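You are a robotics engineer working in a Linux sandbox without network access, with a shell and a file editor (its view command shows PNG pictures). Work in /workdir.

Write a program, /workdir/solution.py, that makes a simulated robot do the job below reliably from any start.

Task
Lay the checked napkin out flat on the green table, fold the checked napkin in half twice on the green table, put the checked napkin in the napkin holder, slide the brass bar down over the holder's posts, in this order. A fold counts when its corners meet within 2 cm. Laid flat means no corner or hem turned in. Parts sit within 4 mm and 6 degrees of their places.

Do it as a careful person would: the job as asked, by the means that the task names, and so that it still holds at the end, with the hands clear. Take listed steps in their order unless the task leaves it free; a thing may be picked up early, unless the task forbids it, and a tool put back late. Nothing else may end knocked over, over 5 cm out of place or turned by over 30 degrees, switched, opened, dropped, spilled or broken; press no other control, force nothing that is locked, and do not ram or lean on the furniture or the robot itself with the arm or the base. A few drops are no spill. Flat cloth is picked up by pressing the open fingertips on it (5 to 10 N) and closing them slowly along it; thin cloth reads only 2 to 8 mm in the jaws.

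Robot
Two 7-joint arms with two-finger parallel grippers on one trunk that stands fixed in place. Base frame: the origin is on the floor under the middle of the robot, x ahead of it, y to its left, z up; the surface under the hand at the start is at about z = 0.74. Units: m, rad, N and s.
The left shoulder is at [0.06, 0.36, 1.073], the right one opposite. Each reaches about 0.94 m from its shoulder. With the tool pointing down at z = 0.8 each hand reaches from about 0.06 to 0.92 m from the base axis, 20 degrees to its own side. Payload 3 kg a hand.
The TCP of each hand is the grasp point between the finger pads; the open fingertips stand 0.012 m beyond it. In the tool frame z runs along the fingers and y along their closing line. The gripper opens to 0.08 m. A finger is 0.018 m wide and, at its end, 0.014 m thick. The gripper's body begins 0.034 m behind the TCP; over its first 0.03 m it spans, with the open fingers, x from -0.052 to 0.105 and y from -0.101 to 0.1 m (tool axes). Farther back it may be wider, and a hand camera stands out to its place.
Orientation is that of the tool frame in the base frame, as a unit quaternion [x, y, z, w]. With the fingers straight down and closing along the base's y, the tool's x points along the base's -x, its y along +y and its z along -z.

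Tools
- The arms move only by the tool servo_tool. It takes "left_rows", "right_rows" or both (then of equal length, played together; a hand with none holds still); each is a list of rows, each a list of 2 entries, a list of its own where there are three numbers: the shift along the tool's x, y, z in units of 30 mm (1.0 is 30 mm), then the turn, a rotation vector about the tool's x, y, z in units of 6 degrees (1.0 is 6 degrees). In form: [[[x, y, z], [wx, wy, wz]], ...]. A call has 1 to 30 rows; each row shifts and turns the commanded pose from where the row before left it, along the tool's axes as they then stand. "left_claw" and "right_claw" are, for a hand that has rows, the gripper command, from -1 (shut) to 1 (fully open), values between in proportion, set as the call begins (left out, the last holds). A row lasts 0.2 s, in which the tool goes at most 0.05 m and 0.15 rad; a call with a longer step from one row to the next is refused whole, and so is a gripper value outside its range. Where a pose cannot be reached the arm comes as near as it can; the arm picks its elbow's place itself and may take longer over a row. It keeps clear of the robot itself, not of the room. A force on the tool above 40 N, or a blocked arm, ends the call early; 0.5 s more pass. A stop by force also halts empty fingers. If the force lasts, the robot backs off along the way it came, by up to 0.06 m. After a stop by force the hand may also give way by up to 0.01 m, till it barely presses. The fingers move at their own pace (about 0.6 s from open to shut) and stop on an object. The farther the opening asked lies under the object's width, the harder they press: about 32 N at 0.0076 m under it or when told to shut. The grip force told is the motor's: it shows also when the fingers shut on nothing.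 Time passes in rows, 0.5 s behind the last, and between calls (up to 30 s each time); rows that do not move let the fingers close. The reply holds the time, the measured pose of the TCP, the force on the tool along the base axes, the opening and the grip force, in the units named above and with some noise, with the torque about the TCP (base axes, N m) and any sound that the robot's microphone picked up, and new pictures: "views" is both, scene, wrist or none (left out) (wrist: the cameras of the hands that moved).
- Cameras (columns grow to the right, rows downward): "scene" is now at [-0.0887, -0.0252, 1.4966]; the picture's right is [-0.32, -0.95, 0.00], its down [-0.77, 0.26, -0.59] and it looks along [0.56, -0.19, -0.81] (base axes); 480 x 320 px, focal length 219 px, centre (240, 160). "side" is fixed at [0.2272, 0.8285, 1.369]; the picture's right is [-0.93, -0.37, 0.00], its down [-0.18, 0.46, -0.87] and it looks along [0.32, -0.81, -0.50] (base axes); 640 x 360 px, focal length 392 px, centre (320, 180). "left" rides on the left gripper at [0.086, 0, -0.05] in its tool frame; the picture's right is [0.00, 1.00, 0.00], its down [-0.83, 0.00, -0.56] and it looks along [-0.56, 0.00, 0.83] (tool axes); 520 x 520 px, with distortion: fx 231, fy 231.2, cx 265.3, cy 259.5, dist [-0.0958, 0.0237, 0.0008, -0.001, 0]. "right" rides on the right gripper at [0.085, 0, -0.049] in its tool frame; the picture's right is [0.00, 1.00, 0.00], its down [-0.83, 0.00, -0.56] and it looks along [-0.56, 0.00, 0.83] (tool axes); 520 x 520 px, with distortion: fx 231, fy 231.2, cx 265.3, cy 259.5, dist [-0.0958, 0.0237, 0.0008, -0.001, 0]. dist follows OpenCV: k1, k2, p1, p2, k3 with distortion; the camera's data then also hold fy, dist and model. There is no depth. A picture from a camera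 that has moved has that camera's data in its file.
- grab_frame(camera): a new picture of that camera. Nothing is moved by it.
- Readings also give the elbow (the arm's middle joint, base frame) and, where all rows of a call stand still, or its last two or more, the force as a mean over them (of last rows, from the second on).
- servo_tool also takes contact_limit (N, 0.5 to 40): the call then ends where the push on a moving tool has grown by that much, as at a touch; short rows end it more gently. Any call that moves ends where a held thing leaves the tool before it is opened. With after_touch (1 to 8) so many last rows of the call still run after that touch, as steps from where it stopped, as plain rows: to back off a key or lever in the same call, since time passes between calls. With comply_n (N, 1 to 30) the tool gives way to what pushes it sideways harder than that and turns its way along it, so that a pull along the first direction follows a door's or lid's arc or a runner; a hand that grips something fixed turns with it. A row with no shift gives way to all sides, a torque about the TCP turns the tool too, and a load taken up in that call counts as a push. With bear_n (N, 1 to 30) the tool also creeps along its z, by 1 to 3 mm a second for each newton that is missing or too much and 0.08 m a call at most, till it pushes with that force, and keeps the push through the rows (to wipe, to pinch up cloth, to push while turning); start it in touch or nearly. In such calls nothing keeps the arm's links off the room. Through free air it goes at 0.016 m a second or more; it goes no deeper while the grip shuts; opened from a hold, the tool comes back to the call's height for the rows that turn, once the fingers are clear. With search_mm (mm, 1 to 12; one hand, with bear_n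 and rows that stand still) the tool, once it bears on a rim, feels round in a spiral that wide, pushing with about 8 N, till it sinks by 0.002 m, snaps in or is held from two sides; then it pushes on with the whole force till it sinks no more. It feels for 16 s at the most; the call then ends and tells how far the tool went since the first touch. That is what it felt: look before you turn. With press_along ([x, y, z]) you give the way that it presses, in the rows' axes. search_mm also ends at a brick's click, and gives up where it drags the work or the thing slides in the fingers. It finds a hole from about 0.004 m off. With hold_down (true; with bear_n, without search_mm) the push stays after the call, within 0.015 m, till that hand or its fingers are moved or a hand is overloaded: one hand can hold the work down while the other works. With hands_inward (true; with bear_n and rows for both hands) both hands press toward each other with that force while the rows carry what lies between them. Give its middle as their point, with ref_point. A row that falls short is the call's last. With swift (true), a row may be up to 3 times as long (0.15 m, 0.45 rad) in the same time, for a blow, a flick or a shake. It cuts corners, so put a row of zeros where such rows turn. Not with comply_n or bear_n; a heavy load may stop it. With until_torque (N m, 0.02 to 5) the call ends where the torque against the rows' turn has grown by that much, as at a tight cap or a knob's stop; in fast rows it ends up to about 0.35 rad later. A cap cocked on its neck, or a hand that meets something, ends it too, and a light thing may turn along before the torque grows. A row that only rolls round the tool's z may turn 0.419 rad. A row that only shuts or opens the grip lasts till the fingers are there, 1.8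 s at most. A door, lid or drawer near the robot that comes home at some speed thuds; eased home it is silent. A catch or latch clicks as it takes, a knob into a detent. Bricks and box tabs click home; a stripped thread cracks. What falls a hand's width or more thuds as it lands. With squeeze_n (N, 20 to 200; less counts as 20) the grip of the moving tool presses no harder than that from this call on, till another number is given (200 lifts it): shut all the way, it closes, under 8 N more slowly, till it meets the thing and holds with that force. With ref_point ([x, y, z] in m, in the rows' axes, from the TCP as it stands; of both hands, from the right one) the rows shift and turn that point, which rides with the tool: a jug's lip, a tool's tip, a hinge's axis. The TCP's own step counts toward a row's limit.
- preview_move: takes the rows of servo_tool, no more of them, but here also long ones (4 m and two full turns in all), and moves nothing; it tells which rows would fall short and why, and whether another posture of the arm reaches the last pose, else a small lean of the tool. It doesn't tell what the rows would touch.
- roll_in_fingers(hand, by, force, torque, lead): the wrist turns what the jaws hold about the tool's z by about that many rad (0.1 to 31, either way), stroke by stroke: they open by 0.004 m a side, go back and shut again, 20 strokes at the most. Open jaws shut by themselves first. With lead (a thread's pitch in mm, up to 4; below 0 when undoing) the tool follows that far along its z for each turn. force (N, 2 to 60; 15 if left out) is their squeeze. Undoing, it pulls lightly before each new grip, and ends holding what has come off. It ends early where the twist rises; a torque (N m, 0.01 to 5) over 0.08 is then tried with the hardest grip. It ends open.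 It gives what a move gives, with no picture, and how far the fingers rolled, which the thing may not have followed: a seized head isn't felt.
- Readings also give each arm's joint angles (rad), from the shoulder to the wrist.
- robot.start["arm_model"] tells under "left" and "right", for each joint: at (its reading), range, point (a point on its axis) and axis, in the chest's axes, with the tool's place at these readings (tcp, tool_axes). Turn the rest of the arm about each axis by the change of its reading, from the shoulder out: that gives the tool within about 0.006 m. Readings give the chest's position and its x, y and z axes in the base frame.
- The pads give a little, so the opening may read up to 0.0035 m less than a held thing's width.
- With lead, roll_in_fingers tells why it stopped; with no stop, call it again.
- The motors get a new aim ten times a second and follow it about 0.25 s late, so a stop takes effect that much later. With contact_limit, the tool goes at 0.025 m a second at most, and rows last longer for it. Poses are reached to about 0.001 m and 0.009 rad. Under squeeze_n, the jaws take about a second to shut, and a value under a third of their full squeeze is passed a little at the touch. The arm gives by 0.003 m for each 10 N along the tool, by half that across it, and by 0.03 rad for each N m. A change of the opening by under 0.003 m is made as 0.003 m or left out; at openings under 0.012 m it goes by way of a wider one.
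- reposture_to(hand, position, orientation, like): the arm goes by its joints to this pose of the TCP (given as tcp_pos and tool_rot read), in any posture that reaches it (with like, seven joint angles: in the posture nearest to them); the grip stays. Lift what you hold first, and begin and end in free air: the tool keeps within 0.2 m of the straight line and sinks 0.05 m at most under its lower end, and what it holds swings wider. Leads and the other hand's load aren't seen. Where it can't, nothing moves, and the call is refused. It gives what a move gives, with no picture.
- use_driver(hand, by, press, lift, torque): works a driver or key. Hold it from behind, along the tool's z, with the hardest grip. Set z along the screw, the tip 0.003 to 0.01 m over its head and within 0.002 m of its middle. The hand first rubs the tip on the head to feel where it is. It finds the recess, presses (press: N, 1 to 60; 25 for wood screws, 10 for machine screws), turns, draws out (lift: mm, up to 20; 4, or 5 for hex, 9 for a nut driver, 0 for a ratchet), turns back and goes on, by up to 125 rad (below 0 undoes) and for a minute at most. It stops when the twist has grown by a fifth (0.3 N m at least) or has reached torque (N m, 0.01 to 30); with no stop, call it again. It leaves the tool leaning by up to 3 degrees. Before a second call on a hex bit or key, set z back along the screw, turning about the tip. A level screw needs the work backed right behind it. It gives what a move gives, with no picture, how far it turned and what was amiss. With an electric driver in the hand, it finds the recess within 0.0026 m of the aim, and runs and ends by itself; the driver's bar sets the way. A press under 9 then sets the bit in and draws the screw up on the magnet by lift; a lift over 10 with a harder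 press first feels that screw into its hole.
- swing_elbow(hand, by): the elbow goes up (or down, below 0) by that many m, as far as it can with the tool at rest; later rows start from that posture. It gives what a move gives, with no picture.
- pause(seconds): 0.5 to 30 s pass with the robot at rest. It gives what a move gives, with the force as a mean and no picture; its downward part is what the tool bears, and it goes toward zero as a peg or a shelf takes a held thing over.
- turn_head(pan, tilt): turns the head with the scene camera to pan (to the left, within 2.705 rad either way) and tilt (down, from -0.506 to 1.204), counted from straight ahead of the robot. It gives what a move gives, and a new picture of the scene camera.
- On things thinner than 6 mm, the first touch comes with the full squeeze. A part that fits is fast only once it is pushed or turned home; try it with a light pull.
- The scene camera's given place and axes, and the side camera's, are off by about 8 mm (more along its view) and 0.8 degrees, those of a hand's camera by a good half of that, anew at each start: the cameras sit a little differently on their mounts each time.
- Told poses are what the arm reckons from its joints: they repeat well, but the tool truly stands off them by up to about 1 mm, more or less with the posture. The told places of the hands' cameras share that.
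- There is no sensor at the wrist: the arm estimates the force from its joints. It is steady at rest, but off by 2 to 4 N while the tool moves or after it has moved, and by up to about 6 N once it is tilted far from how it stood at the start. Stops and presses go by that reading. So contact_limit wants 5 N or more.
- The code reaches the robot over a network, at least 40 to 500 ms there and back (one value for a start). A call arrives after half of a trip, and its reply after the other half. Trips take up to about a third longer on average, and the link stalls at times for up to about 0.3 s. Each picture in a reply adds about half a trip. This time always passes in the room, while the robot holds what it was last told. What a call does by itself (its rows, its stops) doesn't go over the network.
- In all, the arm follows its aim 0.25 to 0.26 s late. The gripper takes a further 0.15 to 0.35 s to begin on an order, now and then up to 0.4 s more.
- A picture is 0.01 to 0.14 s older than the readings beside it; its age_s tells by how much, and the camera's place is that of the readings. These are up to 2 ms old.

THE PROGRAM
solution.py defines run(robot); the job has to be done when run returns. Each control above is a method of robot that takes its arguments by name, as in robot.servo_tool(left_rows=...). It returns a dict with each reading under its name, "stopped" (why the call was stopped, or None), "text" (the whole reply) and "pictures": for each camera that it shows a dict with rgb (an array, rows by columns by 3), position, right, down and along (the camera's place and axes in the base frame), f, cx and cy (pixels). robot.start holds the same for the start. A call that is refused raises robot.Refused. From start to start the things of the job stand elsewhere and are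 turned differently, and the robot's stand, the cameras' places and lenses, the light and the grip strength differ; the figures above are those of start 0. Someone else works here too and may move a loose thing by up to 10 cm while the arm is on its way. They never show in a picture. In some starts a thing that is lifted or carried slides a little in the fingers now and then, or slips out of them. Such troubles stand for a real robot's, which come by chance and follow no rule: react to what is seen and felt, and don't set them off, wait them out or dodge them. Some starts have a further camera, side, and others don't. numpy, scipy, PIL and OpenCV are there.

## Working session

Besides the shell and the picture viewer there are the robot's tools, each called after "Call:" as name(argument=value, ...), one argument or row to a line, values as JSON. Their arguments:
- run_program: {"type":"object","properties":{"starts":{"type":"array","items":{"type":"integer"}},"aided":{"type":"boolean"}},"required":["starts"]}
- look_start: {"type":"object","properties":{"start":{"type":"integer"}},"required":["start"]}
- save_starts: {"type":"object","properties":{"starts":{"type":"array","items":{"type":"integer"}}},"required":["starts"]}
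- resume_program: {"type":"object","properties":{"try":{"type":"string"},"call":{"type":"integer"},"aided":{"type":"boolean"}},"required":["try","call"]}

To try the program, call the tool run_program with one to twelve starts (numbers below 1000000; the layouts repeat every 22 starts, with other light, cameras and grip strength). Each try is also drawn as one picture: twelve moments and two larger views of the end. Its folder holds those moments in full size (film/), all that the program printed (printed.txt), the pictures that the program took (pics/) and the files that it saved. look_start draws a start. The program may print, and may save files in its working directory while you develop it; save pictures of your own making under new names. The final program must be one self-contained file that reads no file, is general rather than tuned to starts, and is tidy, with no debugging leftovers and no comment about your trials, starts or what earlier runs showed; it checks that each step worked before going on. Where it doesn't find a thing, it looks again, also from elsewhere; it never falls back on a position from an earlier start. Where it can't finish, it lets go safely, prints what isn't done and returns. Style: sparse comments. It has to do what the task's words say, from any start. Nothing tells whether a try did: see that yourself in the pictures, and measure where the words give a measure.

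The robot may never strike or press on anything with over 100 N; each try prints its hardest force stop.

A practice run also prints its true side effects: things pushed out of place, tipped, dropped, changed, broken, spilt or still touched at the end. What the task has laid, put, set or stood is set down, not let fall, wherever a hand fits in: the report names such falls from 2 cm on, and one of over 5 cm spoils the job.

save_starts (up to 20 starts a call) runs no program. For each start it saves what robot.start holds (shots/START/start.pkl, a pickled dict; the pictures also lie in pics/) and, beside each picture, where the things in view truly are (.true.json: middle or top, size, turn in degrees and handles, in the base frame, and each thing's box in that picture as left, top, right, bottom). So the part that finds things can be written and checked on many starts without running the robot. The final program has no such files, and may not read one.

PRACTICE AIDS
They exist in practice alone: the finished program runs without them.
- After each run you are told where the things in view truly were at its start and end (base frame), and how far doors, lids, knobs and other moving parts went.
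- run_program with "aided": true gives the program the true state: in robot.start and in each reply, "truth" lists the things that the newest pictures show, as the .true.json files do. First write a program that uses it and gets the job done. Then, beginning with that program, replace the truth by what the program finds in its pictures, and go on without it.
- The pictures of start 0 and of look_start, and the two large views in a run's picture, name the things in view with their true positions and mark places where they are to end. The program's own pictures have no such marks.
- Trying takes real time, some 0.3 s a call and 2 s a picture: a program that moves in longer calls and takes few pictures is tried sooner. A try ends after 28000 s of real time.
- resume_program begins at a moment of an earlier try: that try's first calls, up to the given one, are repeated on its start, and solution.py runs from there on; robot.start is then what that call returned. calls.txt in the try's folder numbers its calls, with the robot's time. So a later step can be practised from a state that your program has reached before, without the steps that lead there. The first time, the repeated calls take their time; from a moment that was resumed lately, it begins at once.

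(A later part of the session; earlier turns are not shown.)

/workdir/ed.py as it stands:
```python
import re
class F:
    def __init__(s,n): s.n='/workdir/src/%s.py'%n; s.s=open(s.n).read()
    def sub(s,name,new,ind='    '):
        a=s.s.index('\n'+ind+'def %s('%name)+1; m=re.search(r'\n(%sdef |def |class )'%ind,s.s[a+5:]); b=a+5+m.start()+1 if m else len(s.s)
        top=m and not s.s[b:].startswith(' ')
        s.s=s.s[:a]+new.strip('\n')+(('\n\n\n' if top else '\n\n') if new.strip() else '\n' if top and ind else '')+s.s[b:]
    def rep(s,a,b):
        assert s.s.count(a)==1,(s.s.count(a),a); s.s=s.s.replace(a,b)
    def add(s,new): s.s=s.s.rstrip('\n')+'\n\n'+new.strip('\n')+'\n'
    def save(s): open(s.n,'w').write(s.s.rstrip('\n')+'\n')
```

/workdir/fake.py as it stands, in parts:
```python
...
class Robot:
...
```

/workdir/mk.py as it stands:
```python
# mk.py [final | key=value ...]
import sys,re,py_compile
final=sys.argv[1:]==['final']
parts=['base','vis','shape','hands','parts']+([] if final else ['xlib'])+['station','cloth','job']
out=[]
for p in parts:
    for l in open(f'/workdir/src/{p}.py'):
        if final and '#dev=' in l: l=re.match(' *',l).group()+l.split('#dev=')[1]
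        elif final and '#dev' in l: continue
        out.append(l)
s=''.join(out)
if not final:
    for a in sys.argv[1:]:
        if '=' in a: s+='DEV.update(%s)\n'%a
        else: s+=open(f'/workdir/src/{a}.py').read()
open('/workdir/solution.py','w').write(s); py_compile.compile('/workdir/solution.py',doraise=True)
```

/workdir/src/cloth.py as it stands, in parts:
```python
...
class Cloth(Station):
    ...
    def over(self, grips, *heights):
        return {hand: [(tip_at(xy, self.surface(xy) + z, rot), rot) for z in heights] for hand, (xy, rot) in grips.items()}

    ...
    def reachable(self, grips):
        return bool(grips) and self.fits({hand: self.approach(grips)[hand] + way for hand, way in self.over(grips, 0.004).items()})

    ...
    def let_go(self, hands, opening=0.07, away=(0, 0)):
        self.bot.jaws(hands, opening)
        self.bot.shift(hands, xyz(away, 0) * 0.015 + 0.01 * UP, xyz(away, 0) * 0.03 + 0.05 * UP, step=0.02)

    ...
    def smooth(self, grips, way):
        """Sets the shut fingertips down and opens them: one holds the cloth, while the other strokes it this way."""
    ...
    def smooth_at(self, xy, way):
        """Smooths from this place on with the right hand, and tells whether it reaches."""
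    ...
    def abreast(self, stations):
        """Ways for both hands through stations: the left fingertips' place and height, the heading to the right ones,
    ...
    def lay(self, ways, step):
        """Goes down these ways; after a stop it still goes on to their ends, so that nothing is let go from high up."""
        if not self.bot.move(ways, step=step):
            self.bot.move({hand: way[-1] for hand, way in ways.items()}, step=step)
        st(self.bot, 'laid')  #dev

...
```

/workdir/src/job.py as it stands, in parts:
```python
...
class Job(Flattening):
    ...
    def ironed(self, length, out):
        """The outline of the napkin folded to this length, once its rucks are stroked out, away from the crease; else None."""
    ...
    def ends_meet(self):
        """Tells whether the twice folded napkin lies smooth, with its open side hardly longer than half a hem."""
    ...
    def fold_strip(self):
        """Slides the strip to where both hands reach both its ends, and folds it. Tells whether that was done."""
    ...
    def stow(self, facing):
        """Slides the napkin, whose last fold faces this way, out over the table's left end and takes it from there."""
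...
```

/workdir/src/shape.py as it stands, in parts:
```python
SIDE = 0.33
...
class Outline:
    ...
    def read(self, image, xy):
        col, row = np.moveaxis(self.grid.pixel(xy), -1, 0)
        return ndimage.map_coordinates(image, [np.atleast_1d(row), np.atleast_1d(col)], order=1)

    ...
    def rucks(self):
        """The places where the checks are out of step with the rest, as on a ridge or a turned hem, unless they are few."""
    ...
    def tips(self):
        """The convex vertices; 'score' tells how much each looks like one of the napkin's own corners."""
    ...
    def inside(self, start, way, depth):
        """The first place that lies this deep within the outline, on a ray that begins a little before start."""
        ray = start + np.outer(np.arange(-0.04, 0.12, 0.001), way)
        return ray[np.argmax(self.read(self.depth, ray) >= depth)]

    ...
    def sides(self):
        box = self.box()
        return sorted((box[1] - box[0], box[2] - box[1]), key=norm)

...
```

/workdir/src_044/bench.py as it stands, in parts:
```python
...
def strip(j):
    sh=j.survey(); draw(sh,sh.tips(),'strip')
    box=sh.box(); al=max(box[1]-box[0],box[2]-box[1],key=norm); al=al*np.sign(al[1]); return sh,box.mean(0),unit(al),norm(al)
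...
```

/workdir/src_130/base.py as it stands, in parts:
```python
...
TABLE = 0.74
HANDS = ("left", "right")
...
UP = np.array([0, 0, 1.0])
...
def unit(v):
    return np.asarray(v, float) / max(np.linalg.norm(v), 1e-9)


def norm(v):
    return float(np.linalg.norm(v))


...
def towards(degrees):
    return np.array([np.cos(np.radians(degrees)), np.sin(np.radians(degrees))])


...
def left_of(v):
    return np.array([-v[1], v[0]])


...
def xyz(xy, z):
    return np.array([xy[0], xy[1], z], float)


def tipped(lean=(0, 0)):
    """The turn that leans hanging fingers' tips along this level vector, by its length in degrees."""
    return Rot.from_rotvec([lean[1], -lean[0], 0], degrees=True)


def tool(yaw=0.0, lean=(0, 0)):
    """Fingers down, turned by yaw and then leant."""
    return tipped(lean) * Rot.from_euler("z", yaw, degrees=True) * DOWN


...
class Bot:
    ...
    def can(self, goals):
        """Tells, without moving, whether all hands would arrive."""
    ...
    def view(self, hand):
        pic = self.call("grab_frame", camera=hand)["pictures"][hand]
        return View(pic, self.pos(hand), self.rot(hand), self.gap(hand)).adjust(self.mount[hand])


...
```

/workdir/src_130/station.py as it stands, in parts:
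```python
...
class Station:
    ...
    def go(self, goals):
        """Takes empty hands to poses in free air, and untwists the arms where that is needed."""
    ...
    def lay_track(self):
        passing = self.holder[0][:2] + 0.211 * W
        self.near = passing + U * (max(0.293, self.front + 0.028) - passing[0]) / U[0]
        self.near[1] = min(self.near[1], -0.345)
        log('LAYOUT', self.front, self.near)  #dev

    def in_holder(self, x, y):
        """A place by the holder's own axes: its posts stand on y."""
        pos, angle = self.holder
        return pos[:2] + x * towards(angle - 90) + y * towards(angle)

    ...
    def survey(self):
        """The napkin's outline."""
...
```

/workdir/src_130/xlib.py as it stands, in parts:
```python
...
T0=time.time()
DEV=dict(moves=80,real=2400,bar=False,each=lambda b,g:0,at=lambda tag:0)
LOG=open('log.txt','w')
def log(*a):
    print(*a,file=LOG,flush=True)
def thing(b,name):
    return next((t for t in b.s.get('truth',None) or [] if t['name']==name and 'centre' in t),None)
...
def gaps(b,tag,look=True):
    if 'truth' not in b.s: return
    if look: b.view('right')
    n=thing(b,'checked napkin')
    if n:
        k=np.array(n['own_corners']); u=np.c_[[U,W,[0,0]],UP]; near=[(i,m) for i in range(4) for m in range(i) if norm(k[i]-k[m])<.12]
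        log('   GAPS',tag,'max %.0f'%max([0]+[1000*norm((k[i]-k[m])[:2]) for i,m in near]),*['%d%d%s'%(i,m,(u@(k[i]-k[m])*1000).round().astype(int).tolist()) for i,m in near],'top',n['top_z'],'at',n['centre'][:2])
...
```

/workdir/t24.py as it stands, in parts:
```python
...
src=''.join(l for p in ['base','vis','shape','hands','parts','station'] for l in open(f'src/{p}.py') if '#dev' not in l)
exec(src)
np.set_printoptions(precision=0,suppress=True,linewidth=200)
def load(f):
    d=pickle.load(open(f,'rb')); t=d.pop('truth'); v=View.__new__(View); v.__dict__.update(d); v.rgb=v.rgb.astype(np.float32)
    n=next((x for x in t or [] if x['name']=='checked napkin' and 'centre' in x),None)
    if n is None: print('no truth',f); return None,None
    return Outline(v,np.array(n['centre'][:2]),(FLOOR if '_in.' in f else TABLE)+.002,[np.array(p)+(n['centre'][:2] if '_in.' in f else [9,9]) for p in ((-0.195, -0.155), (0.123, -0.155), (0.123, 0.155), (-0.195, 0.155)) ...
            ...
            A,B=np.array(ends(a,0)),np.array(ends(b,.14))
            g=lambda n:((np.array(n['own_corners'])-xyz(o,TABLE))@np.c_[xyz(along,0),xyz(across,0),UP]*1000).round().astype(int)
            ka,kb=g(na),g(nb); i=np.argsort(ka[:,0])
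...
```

View /tmp/m.png

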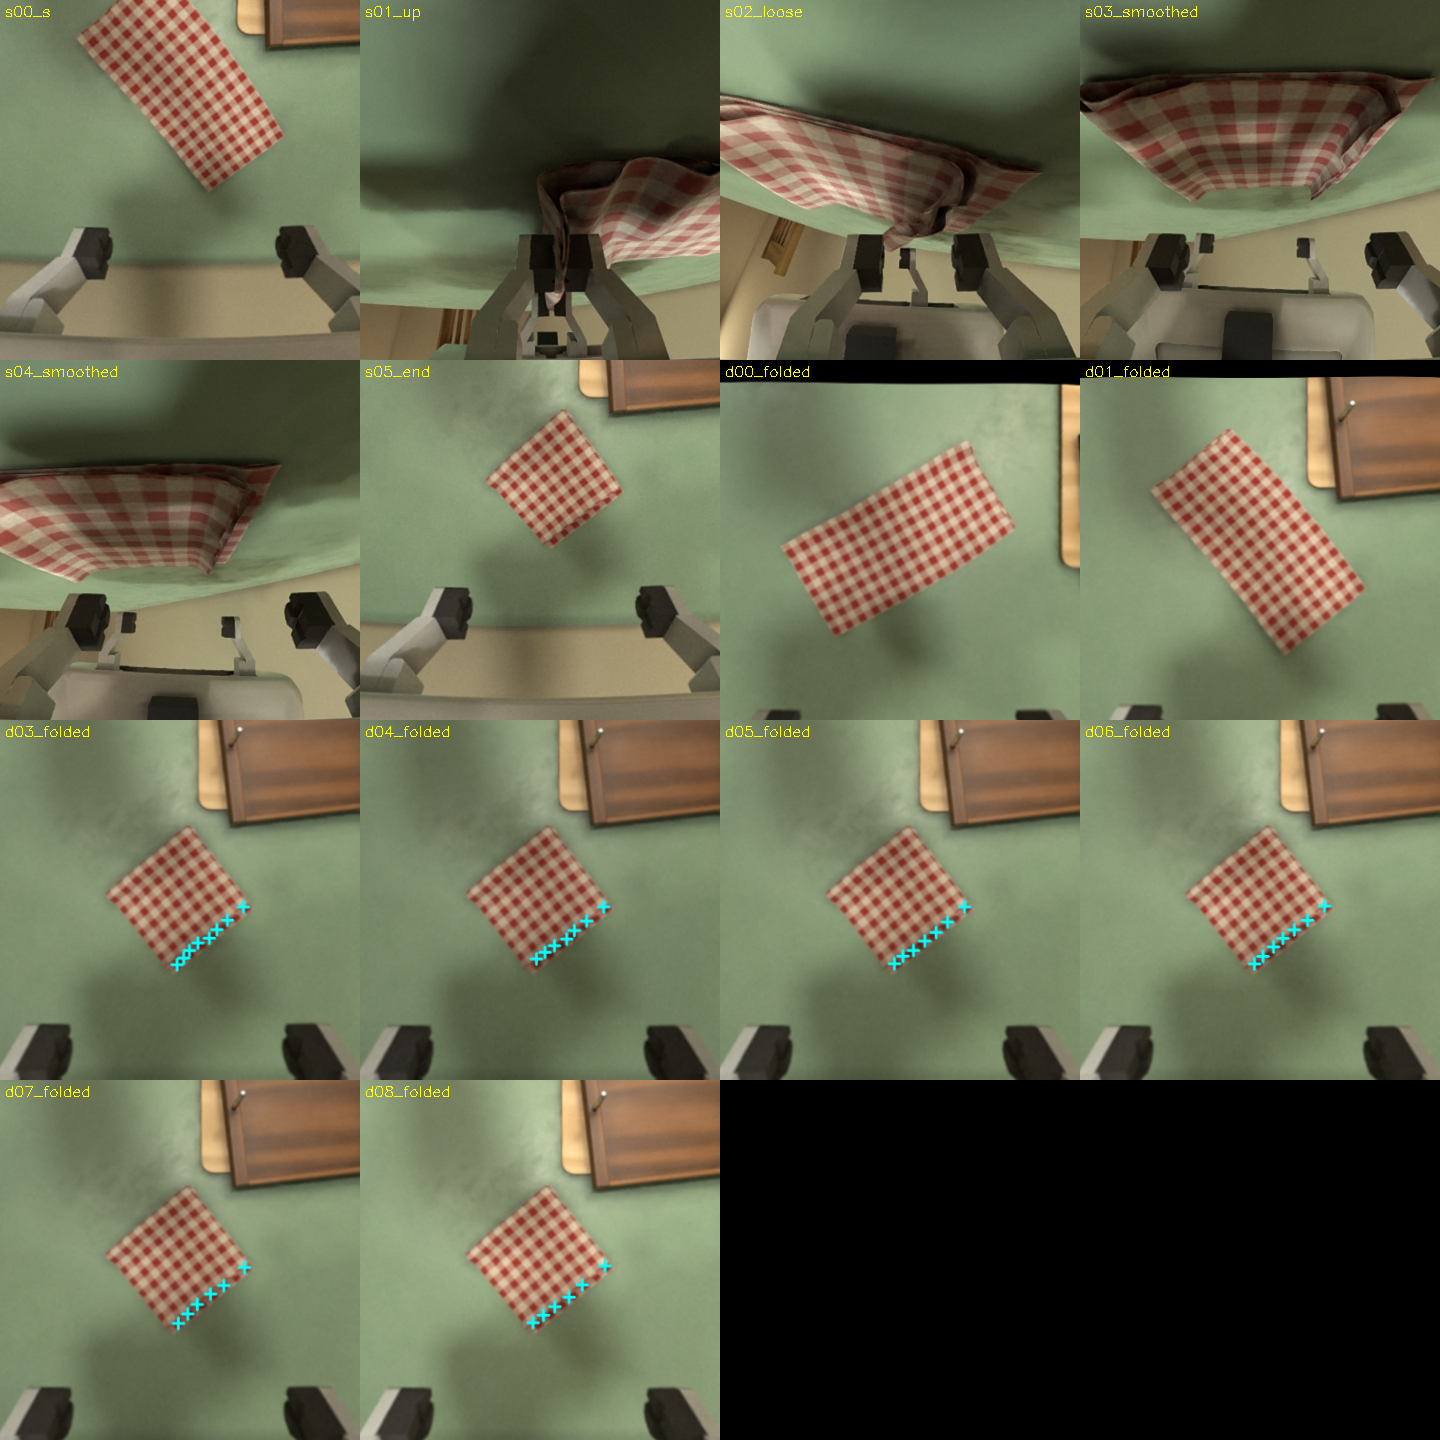

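```bash
cd /workdir; grep -E "^(laid|lift|shut|smoothed|touch)" runs/131_start10/log.txt | cut -c1-200 | head -20; sed -n '270,282p' runs/131_start10/calls.txt | cut -c1-200; ls -la --time-style=full-iso runs/131_start10/ | cut -c30-100 | head -8; python3 - <<'EOF'
exec(open('t24.py').read().split("if __name__")[0])
np.set_printoptions(precision=4)
s,n=load('runs/131_start10/k01_folded.pkl')
class J: 
    corners=lambda self,shape: shape.corners(-U-W)
left,right,far,_=s.corners(-U-W); along=unit(far-right)
crease=[s.inside(right+sh*(far-right),left_of(along),0) for sh in (.12,.88)]; along=unit(crease[1]-crease[0]); right=crease[0]+((right-crease[0])@along)*along
edge=[s.inside(p,along,0) for p in (left-.022*left_of(along),right+.018*left_of(along))]
print(edge,along,edge[0]+.288*along,edge[1]+.289*along)
for k in ('k02','k07'):
  s,n=load('runs/131_start10/%s_folded.pkl'%k)
  print([[round(1000*(s.inside(edge[0]-w*left_of(along)+q*along,sg*along,0)-edge[0])@along) for w in (0,.06,.12)] for q,sg in ((.14,1),(.36,-1))])
EOF
```

```text
touch3 [1.] [0.] t450 | r [ 0.566 -0.419  0.754] Fz10.9 g0.0798 0.2
touch5 [ 23. -18.] [0. 0.] t473 | l [ 0.542 -0.295  0.755] Fz14.6 g0.0549 0.0 | r [ 0.623 -0.395  0.755] Fz15.0 g0.0549 0.0
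touch1 [ 26. -20.] [0. 0.] t476 | l [ 0.545 -0.294  0.755] Fz13.5 g0.0423 0.0 | r [ 0.627 -0.393  0.755] Fz16.9 g0.0423 0.0
touch1 [ 30. -25.] [0. 0.] t479 | l [ 0.55  -0.29   0.755] Fz16.0 g0.0309 0.1 | r [ 0.633 -0.389  0.755] Fz16.3 g0.0309 0.1
touch2 [ 34. -34.] [1. 0.] t482 | l [ 0.555 -0.287  0.755] Fz14.9 g0.0177 0.0 | r [ 0.638 -0.384  0.755] Fz16.8 g0.018 0.1
shut t487 | l [ 0.56  -0.283  0.756] Fz15.3 g0.0108 30.7 | r [ 0.643 -0.381  0.755] Fz17.7 g0.0117 32.6
lift t488 | l [ 0.577 -0.265  0.774] Fz-0.4 g0.0042 8.1 | r [ 0.657 -0.366  0.778] Fz0.2 g0.0042 7.1
laid t495 | l [ 0.742 -0.126  0.774] Fz-0.2 g0.0042 7.7 | r [ 0.811 -0.232  0.783] Fz2.9 g0.0042 7.2
touch6 [ 54. -96.] [-1.  0.] t512 | l [ 0.69  -0.169  0.776] Fz8.6 g0.0042 0.1 | r [ 0.76  -0.275  0.757] Fz6.6 g0.0042 0.0
smoothed t529 | l [ 0.717 -0.146  0.771] Fz-1.5 g0.0801 0.1 | r [ 0.788 -0.252  0.759] Fz7.1 g0.0801 0.1
touch3 [ 42. -86.] [-1.  0.] t539 | l [ 0.72  -0.144  0.758] Fz5.3 g0.0039 0.3 | r [ 0.79  -0.249  0.756] Fz6.6 g0.0039 0.0
smoothed t558 | l [ 0.749 -0.121  0.759] Fz4.7 g0.0801 1.2 | r [ 0.82  -0.227  0.759] Fz8.0 g0.0801 0.1
touch0 [32.] [0.] t572 | r [ 0.764 -0.144  0.755] Fz4.9 g0.0033 0.3
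smoothed t590 | r [ 0.767 -0.108  0.757] Fz6.6 g0.0798 0.2
touch2 [-35.] [0.] t604 | r [ 0.748 -0.196  0.755] Fz6.2 g0.0033 0.5
smoothed t621 | r [ 0.782 -0.179  0.756] Fz6.5 g0.0801 0.0
touch0 [-37.] [0.] t636 | r [ 0.766 -0.22   0.755] Fz4.9 g0.0033 0.5
smoothed t653 | r [ 0.801 -0.208  0.756] Fz6.2 g0.0801 0.1
touch0 [-31.] [0.] t667 | r [ 0.724 -0.17   0.755] Fz5.1 g0.0036 0.2
smoothed t684 | r [ 0.756 -0.15   0.756] Fz6.2 g0.0801 0.1
270 475.5 s servo_tool
271 477.7 s servo_tool
272 478.6 s servo_tool
273 480.6 s servo_tool
274 481.4 s servo_tool
275 482.3 s servo_tool
276 484.3 s servo_tool
277 485.1 s servo_tool
278 486.0 s servo_tool
279 486.9 s servo_tool
280 488.3 s servo_tool
281 488.5 s grab_frame
282 493.6 s servo_tool

 4096 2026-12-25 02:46:51.182203820 +0000 .
12288 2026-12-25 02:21:46.518140356 +0000 ..
10368 1970-01-01 00:00:00.000000000 +0000 calls.txt
57796 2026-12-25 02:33:19.998421220 +0000 d00_folded.png
66715 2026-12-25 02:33:51.186862307 +0000 d01_folded.png
67192 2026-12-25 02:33:51.198170922 +0000 d02_end.png
53576 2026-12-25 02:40:05.826561390 +0000 d03_folded.png
[array([ 0.5251, -0.3118]), array([ 0.6001, -0.4078])] [0.771  0.6368] [ 0.7472 -0.1284] [ 0.823  -0.2237]
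[[160, 161, 161], [334, 335, 334]]
[[151, 151, 152], [324, 325, 326]]
```

```bash
cd /workdir; python3 - <<'EOF'
exec(open('t24.py').read().split("if __name__")[0].replace("exec(src)","exec(src.replace('> 0.0004 else','> 0 else'))"))
rows=[]
for f in sorted(sum([glob.glob(p) for p in ('runs/1[123]*/k*_folded.pkl','runs/1[12]*/k*_in.pkl','runs/130*/k*_s[12].pkl')],[])):
    try: s,n=load(f)
    except Exception: continue
    if not s or not s.found: continue
    k=np.array(n['own_corners']); mx=1000*max([0]+[norm((p-q)[:2]) for p in k for q in k if norm(p-q)<.25])
    r=s.rucks(); d=s.read(s.depth,r) if len(r) else np.zeros(0)
    if len(r)*.0225>1.5: rows.append((norm(s.sides()[1])>.25,mx,f[5:-4].replace('start','')+' %.0f L%.0f '%(mx,1000*norm(s.sides()[1]))+' '.join('%.1f'%((d>t).sum()*.0225) for t in (.012,.016,.02,.024))))
for r in sorted(rows): print(r[2])
EOF
```

```text
129_14/k04_folded 14 L176 2.3 0.7 0.2 0.0
131_10/k07_folded 14 L177 6.9 1.3 0.0 0.0
131_10/k02_folded 14 L178 10.0 4.3 0.2 0.0
129_14/k03_folded 14 L177 1.8 0.5 0.1 0.0
129_14/k02_folded 15 L176 1.6 0.6 0.0 0.0
131_10/k03_folded 15 L177 9.0 2.9 0.0 0.0
131_10/k04_folded 15 L177 8.5 2.7 0.0 0.0
131_10/k05_folded 15 L177 8.3 2.6 0.0 0.0
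131_10/k06_folded 15 L177 6.8 1.2 0.0 0.0
129_11/k02_folded 16 L176 2.1 0.7 0.1 0.0
129_11/k03_folded 16 L177 1.6 0.5 0.0 0.0
118_6/k02_folded 17 L176 1.7 0.4 0.0 0.0
118_3/k04_folded 19 L179 1.6 0.2 0.0 0.0
118_3/k02_folded 19 L180 2.2 0.3 0.0 0.0
129_10/k02_folded 22 L178 8.9 2.6 0.2 0.0
129_10/k03_folded 23 L181 15.5 9.5 5.4 2.8
129_16/k02_folded 23 L186 25.2 18.5 13.3 8.7
129_6/k02_folded 23 L177 5.8 2.0 0.7 0.1
129_10/k06_folded 23 L188 41.7 33.7 27.0 22.1
129_4/k02_folded 32 L192 15.8 9.6 5.4 3.0
118_6/k05_in 33 L174 14.2 11.7 9.8 8.2
129_7/k02_folded 37 L193 6.6 3.9 1.8 0.3
130_32/k03_s1 89 L178 37.6 31.7 27.6 23.6
130_32/k04_s2 89 L179 51.9 43.8 37.0 31.3
130_47/k04_s1 105 L186 68.1 61.2 56.4 52.3
130_47/k05_s2 105 L185 66.6 61.4 56.7 53.1
118_9/k02_folded 145 L176 39.4 36.9 35.4 34.3
127_10/k03_folded 155 L181 55.9 49.5 44.6 40.7
118_10/k02_folded 158 L180 45.0 40.8 38.4 37.0
118_10/k03_folded 159 L214 45.5 37.4 32.8 30.2
118_1/k02_folded 177 L186 71.6 65.1 59.3 53.8
118_8/k02_folded 196 L185 69.9 64.5 59.6 54.8
125_10/k03_folded 231 L207 87.0 74.3 63.2 53.1
126_10/k03_folded 237 L203 90.8 78.6 66.6 54.8
118_7/k03_folded 243 L209 88.2 77.5 66.9 57.3
124_10/k01_folded 6 L343 2.2 1.1 0.2 0.0
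127_10/k01_folded 6 L343 1.6 0.8 0.1 0.0
128_1/k02_folded 6 L344 2.4 0.2 0.0 0.0
130_47/k02_folded 12 L345 11.9 8.8 6.1 3.8
130_47/k01_folded 13 L345 15.6 12.1 8.8 6.1
128_17/k00_folded 21 L348 5.9 3.1 1.7 0.7
129_2/k00_folded 22 L348 5.0 1.3 0.1 0.0
```

```bash
cd /workdir; python3 - <<'EOF'
from ed import F
s=F('shape')
s.rep('''    def rucks(self):
        """The places where the checks are out of step with the rest, as on a ridge or a turned hem, unless they are few."""''','''    def rucks(self, margin=0.018):
        """The places inside this margin where the checks are out of step with the rest, unless they are few."""''')
s.rep("places = xy[odd & (depth > 0.012)]","places = xy[odd & (depth > margin)]")
s.rep("log('   rucks %.1f cm2' % (len(places) * 0.0225))","log('   rucks %.1f cm2' % (len(places) * 0.0225), margin)")
s.save()
j=F('job')
j.rep("SIDE / 2 + 0.015 + slack and length - 0.02 < long < length + 0.017 + slack","SIDE / 2 + 0.017 + slack and length - 0.02 < long < length + 0.019 + slack")
j.rep('''    def ironed(self, length, out):
        """The outline of the napkin folded to this length, once its rucks are stroked out, away from the crease; else None."""
        for share in (0.5, 0.2, 0.8, 0.35, 0.65, None):
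            shape = self.survey()
            rucks = shape.rucks()
''','''    def ironed(self, length, out, fresh):
        """The outline of the napkin folded to this length, once its rucks are stroked out, away from the crease; else None.
        After a fresh fold, what stands up along the hems is stroked too."""
        for i, share in enumerate((0.8, 0.3, 0.5, 0.85, 0.15, None)):
            shape = self.survey()
            rucks = shape.rucks(0.012 if fresh and i < 2 else 0.018)
''')
j.rep("self.ironed(SIDE / 2, U)","self.ironed(SIDE / 2, U, True)")
j.rep("self.ironed(SIDE / 2, -towards(facing))","self.ironed(SIDE / 2, -towards(facing), False)")
j.rep('''        for _ in range(7):
            shape = self.ironed(SIDE, self.trailing)''','''        for i in range(7):
            shape = self.ironed(SIDE, self.trailing, i == 0)''')
j.rep('''        top, end = half - held - 0.015, 2 * half - held - 0.002
        way = ((held + 0.045, 0.05, 0), (half - 0.02, top, 0), (half + 0.02, top, 0), (end - 0.035, 0.05, 8), (end, 0.014, 15))
        self.lay(self.abreast([(edge[0] + s * along, z, across + turn * s / end, -lean * along) for s, z, lean in way]), 0.02)
        self.napkin = np.mean(edge, 0) + 1.5 * half * along
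        laid = {hand: (self.bot.tips(hand)[:2], tipped(15 * along) * self.bot.rot(hand)) for hand in HANDS}
        self.let_go(HANDS, 0.03, away=along)
        gaps(self.bot, 'loose'); DEV['at']('loose')  #dev
        for back in (0.065, 0.025):
            self.smooth({hand: (xy - back * along, rot) for hand, (xy, rot) in laid.items()}, along)
            gaps(self.bot, 'smoothed'); DEV['at']('smoothed')  #dev
        out = unit(along + left_of(along))
        self.smooth_at(laid["left"][0] + (held - 0.022) * along - 0.03 * out, out)
        return True
''','''        top, end = half - held - 0.015, 2 * half - held
        way = ((held + 0.045, 0.05, 0), (half - 0.02, top, 0), (half + 0.02, top, 0), (end - 0.035, 0.05, 0.5), (end, 0.013, 1))
        for lean in (15, 12, 9, 6, 3, 0):
            ways = self.abreast([(edge[0] + s * along, z, across + turn * s / end, -lean * part * along) for s, z, part in way])
            if self.bot.can({hand: [*poses, (poses[-1][0] + xyz(0.004 * along, 0), None)] for hand, poses in ways.items()}):
                break
        self.lay(ways, 0.02)
        log('   lean', lean, 'short by %.1f' % (1000 * (end - (self.bot.tips('left')[:2] - edge[0]) @ along)))  #dev
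        self.napkin = np.mean(edge, 0) + 1.5 * half * along
        grips = {hand: (self.bot.tips(hand)[:2] - 0.025 * along, tipped(lean * along) * self.bot.rot(hand)) for hand in HANDS}
        self.let_go(HANDS, 0.03, away=along)
        gaps(self.bot, 'loose'); DEV['at']('loose')  #dev
        self.open_loop(grips, along)
        return True

    def open_loop(self, grips, along):
        """Strokes out the loop that the fingers have left in the upper layers, just beyond these grips."""
        left, out = grips["left"][0], unit(along + left_of(along))
        self.smooth_at(left - 0.04 * along, along)
        gaps(self.bot, 'smoothed1'); DEV['at']('smoothed')  #dev
        self.go({hand: way[0] for hand, way in self.over(grips, 0.12).items()})
        if self.reachable(grips):
            self.smooth(grips, along)
        else:
            log('   ONE BY ONE')  #dev
            for xy, _ in grips.values():
                self.smooth_at(xy, along)
        gaps(self.bot, 'smoothed2'); DEV['at']('smoothed')  #dev
        self.smooth_at(left + 0.054 * along - 0.03 * out, out)
''')
j.rep('''        bot, rot = self.bot, tool(0, -80 * Y)
''','''        yaw = -180
        yaw = DEV['yaw']  #dev
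        bot, rot = self.bot, tool(yaw, -80 * Y)
''')
j.rep("(p + xyz(s * Y, z), tool(0, -lean * Y))","(p + xyz(s * Y, z), tool(yaw, -lean * Y))")
j.rep("(p + xyz(-s * Y, z), tool(0, -lean * Y))","(p + xyz(-s * Y, z), tool(yaw, -lean * Y))")
j.save()
EOF
sed -i 's/DEV=dict(moves=80,/DEV=dict(yaw=-180,moves=80,/' src/xlib.py
for d in runs/128_* runs/129_* runs/130_*; do echo -n "$(basename $d):"; awk '/^SURVEY/{n++} /halfway/{print n; f=1; exit} END{if(!f) print "-" n}' $d/log.txt; done | paste -s -d' '; cat fake.py | head -40
```

```text
128_start0:11 128_start1:8 128_start12:-44 128_start13:12 128_start14:-38 128_start15:18 128_start16:-42 128_start17:36 128_start18:16 128_start19:32 128_start20:12 128_start21:11 129_start10:7 129_start11:23 129_start14:10 129_start16:21 129_start2:25 129_start3:6 129_start4:25 129_start5:-22 129_start6:14 129_start7:11 129_start8:-28 129_start9:-24 130_start10:-10 130_start13:-17 130_start25:-11 130_start26:-13 130_start29:-9 130_start3:-11 130_start32:12 130_start4:-11 130_start47:8 130_start54:-11 130_start69:-11 130_start7:-15
# smoke test: kinematic stand-in that replays saved survey pictures
from dev import *
import traceback
os.chdir('/tmp'); G={}; exec(open('/workdir/solution.py').read(),G)
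class Robot:
    class Refused(Exception): pass
    def __init__(s,start,pics):
        s.start=pickle.load(open(f'/workdir/shots/{start}/start.pkl','rb')); s.start['truth']=json.load(open(f'/workdir/shots/{start}/pics/000_scene.true.json'))['things']
        s.s={k:v for k,v in s.start.items() if k!='pictures'}; s.s.update(stopped=None,text=''); s.pics=pics; s.n=0
    def servo_tool(s,**a):
        for h in ('left','right'):
            if h+'_rows' in a:
                assert 1<=len(a[h+'_rows'])<=30
                p=np.array(s.s[h+'_tcp_pos']); r=Rot.from_quat(s.s[h+'_tool_rot'])
                for d,w in a[h+'_rows']: p=p+r.apply(np.array(d)*.03); r=r*Rot.from_rotvec(np.radians(6*np.array(w)))
                s.s[h+'_tcp_pos']=p; s.s[h+'_tool_rot']=r.as_quat(); s.s[h+'_contact_force']=[0,0,8 if p[2]<.756 else 0]
                if h+'_claw' in a: s.s[h+'_finger_gap']=max(.002,.04*(a[h+'_claw']+1))
        return dict(s.s)
    def preview_move(s,**a): return dict(text='ok')
    def reposture_to(s,**a): return dict(s.s)
    def grab_frame(s,camera): return dict(s.s,pictures={camera:s.start['pictures'][camera]})
for run in sys.argv[1:]:
    st=int(run.split('start')[-1]); ps=[loadpic(f) for f in surveys(run)[4:]]; views=[G['View'](p,*toolof(p)) for p in ps]
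    r=Robot(st,views); j=G['Job'](r); it=iter(views); hx,hy={0:(.492,-.02),1:(.442,-.07),9:(.442,-.07),2:(.442,-.02),10:(.492,-.02)}[st]
    j.holder=(np.array([hx,hy,.774]),90); j.bar=(np.array([hx-.17,hy,.764]),90); j.front=hx-.243; j.lay_track()
    j.look=lambda *a,**k: next(it)
    try:
        while 1: j.flatten(lambda s:j.midline_grips(s) and 0)
    except StopIteration: pass
    except Exception: traceback.print_exc()
```

```bash
cd /workdir; python3 - <<'EOF'
from ed import F
j=F('job')
j.rep('''        self.go({hand: way[0] for hand, way in self.over(grips, 0.12).items()})
''','')
j.save()
EOF
cat > src/x6.py <<'EOF'
import os
def variant():
    q=open('/workdir/queue.txt').read().strip().split('\n')
    for i,l in enumerate(q):
        try: os.close(os.open('/workdir/locks/%d'%i,os.O_CREAT|os.O_EXCL))
        except FileExistsError: continue
        log('=== VARIANT',l); return l
    return q[-1]
NS=[0]
def snap(b,tag,h='left'):
    v=b.view(h); cv2.imwrite('s%02d_%s.png'%(NS[0],tag),v.rgb.astype(np.uint8)[100:460,80:440,::-1]); NS[0]+=1
_fo,_cl,_br=Job.fold_over,Job.clamp,Job.bring
def teller(b,o,u,tags):
    def at(tag):
        if tag not in tags: return
        snap(b,tag); n=thing(b,'checked napkin'); f=lambda p:(np.c_[[u,left_of(u),[0,0]],UP]@(p-xyz(o,TABLE))*1000).round().astype(int).tolist()
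        if n: log('   AT',tag,*[f(k) for k in np.array(n['own_corners'])],'tips',f(b.tips('left')))
    return at
def fold_over(j,shape,grips,edge,along):
    DEV['at']=teller(j.bot,edge[0],along,('up','loose')); r=_fo(j,shape,grips,edge,along); DEV['at']=lambda t:0; return r
def bring(j):
    DEV['at']=teller(j.bot,j.in_holder(0,0),X,('hang','laid','free')); r=_br(j); DEV['at']=lambda t:0; return r
Job.fold_over,Job.bring=fold_over,bring
EOF
python3 mk.py moves=90 real=2000 open=0.02 x6 guard
cat > fake2.py <<'EOF'
exec(open('fake.py').read().split("for run in")[0])
def load(f):
    d=pickle.load(open('/workdir/'+f,'rb')); d.pop('truth'); v=G['View'].__new__(G['View']); v.__dict__.update(d); v.rgb=v.rgb.astype(np.float32); return v
r=Robot(10,[]); j=G['Job'](r); j.holder=(np.array([.508,-.011,.774]),97); j.bar=(np.array([.316,.005,.764]),104); j.front=.249; j.lay_track(); j.trailing=G['U']
it=iter([load('runs/131_start10/k0%d_folded.pkl'%i) for i in (0,1,2,3,4,5,6,7)]+[load('runs/129_start11/k0%d_folded.pkl'%i) for i in (3,4)]+[load('runs/129_start11/k05_in.pkl')])
j.look=lambda *a,**k: next(it); j.napkin=np.array([.6,-.35])
print(j.fold_strip(), j.ends_meet())
j.find_holder=j.look_again=lambda:0
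try: print(j.stow(205))
except StopIteration: print('stop')
print(open('/tmp/log.txt').read()[-2500:])
EOF
python3 fake2.py 2>&1 | grep -v "^touch\|^smoothed" | cut -c1-160 | tail -40
```

```text
   !! 230 servo_tool 0.0 
stroked t0 | r [ 0.79  -0.258  0.749] Fz8.0 g0.08 0.0
   !! 231 servo_tool 0.0 
     K call 231 real 1 [[0.719, -0.656, 0.741], [0.673, -0.779, 0.757], [0.659, -0.769, 0.754], [0.512, -0.626, 0.741]] 0.28 top 0.799
   rucks 0.2 cm2 0.018
folded? 0.1739 0.1774 fill 0.917
   GAPS FOLDED max 17 21[-8, -15, -3] top 0.799 at [0.623, -0.721]
   !! 232 servo_tool 0.0 
   !! 233 servo_tool 0.0 
   !! 234 servo_tool 0.0 
   !! 235 servo_tool 0.0 
   !! 236 servo_tool 0.0 
   !! 237 servo_tool 0.0 
   !! 238 servo_tool 0.0 
   !! 239 servo_tool 0.0 
   !! 240 servo_tool 0.0 
   !! 241 servo_tool 0.0 
   !! 242 servo_tool 0.0 
   !! 243 servo_tool 0.0 
stroked t0 | r [ 0.79  -0.258  0.749] Fz8.0 g0.08 0.0
   !! 244 servo_tool 0.0 
     K call 244 real 2 [[0.719, -0.656, 0.741], [0.673, -0.779, 0.757], [0.659, -0.769, 0.754], [0.512, -0.626, 0.741]] 0.28 top 0.799
   rucks 0.1 cm2 0.018
folded? 0.1739 0.1743 fill 0.908
   GAPS FOLDED max 17 21[-8, -15, -3] top 0.799 at [0.623, -0.721]
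   !! 245 servo_tool 0.0 
   !! 246 servo_tool 0.0 
   !! 247 servo_tool 0.0 
   !! 248 servo_tool 0.0 
   !! 249 servo_tool 0.0 
   !! 250 servo_tool 0.0 
   !! 251 servo_tool 0.0 
   !! 252 servo_tool 0.0 
   !! 253 servo_tool 0.0 
   !! 254 servo_tool 0.0 
   !! 255 servo_tool 0.0 
   !! 256 servo_tool 0.0 
stroked t0 | r [ 0.79  -0.258  0.749] Fz8.0 g0.08 0.0
   !! 257 servo_tool 0.0 
```

```bash
cd /workdir; python3 fake2.py 2>&1 | head -3 | cut -c1-200; grep -E "lengths|lean|ONE|open side|rucks|in\?|end " /tmp/log.txt | cut -c1-120; grep -c . solution.py; tail -3 solution.py; cp -r src src_132
```

```text
True True
stop
tool 0.0 
   rucks 1.8 cm2 0.012
   rucks 0.2 cm2 0.018
   lengths [340. 344.] turn 1.9
   lean 15 short by 0.0
   ONE BY ONE
   rucks 10.0 cm2 0.012
   rucks 9.3 cm2 0.012
   rucks 0.5 cm2 0.018
   open side 0.1729
   rucks 0.4 cm2 0.018
   rucks 0.1 cm2 0.018
   rucks 0.2 cm2 0.018
   rucks 0.2 cm2 0.018
   rucks 0.1 cm2 0.018
1428
    import traceback
    try: _run(robot)
    except Exception: log('CRASH',traceback.format_exc()); print('CRASH')
```

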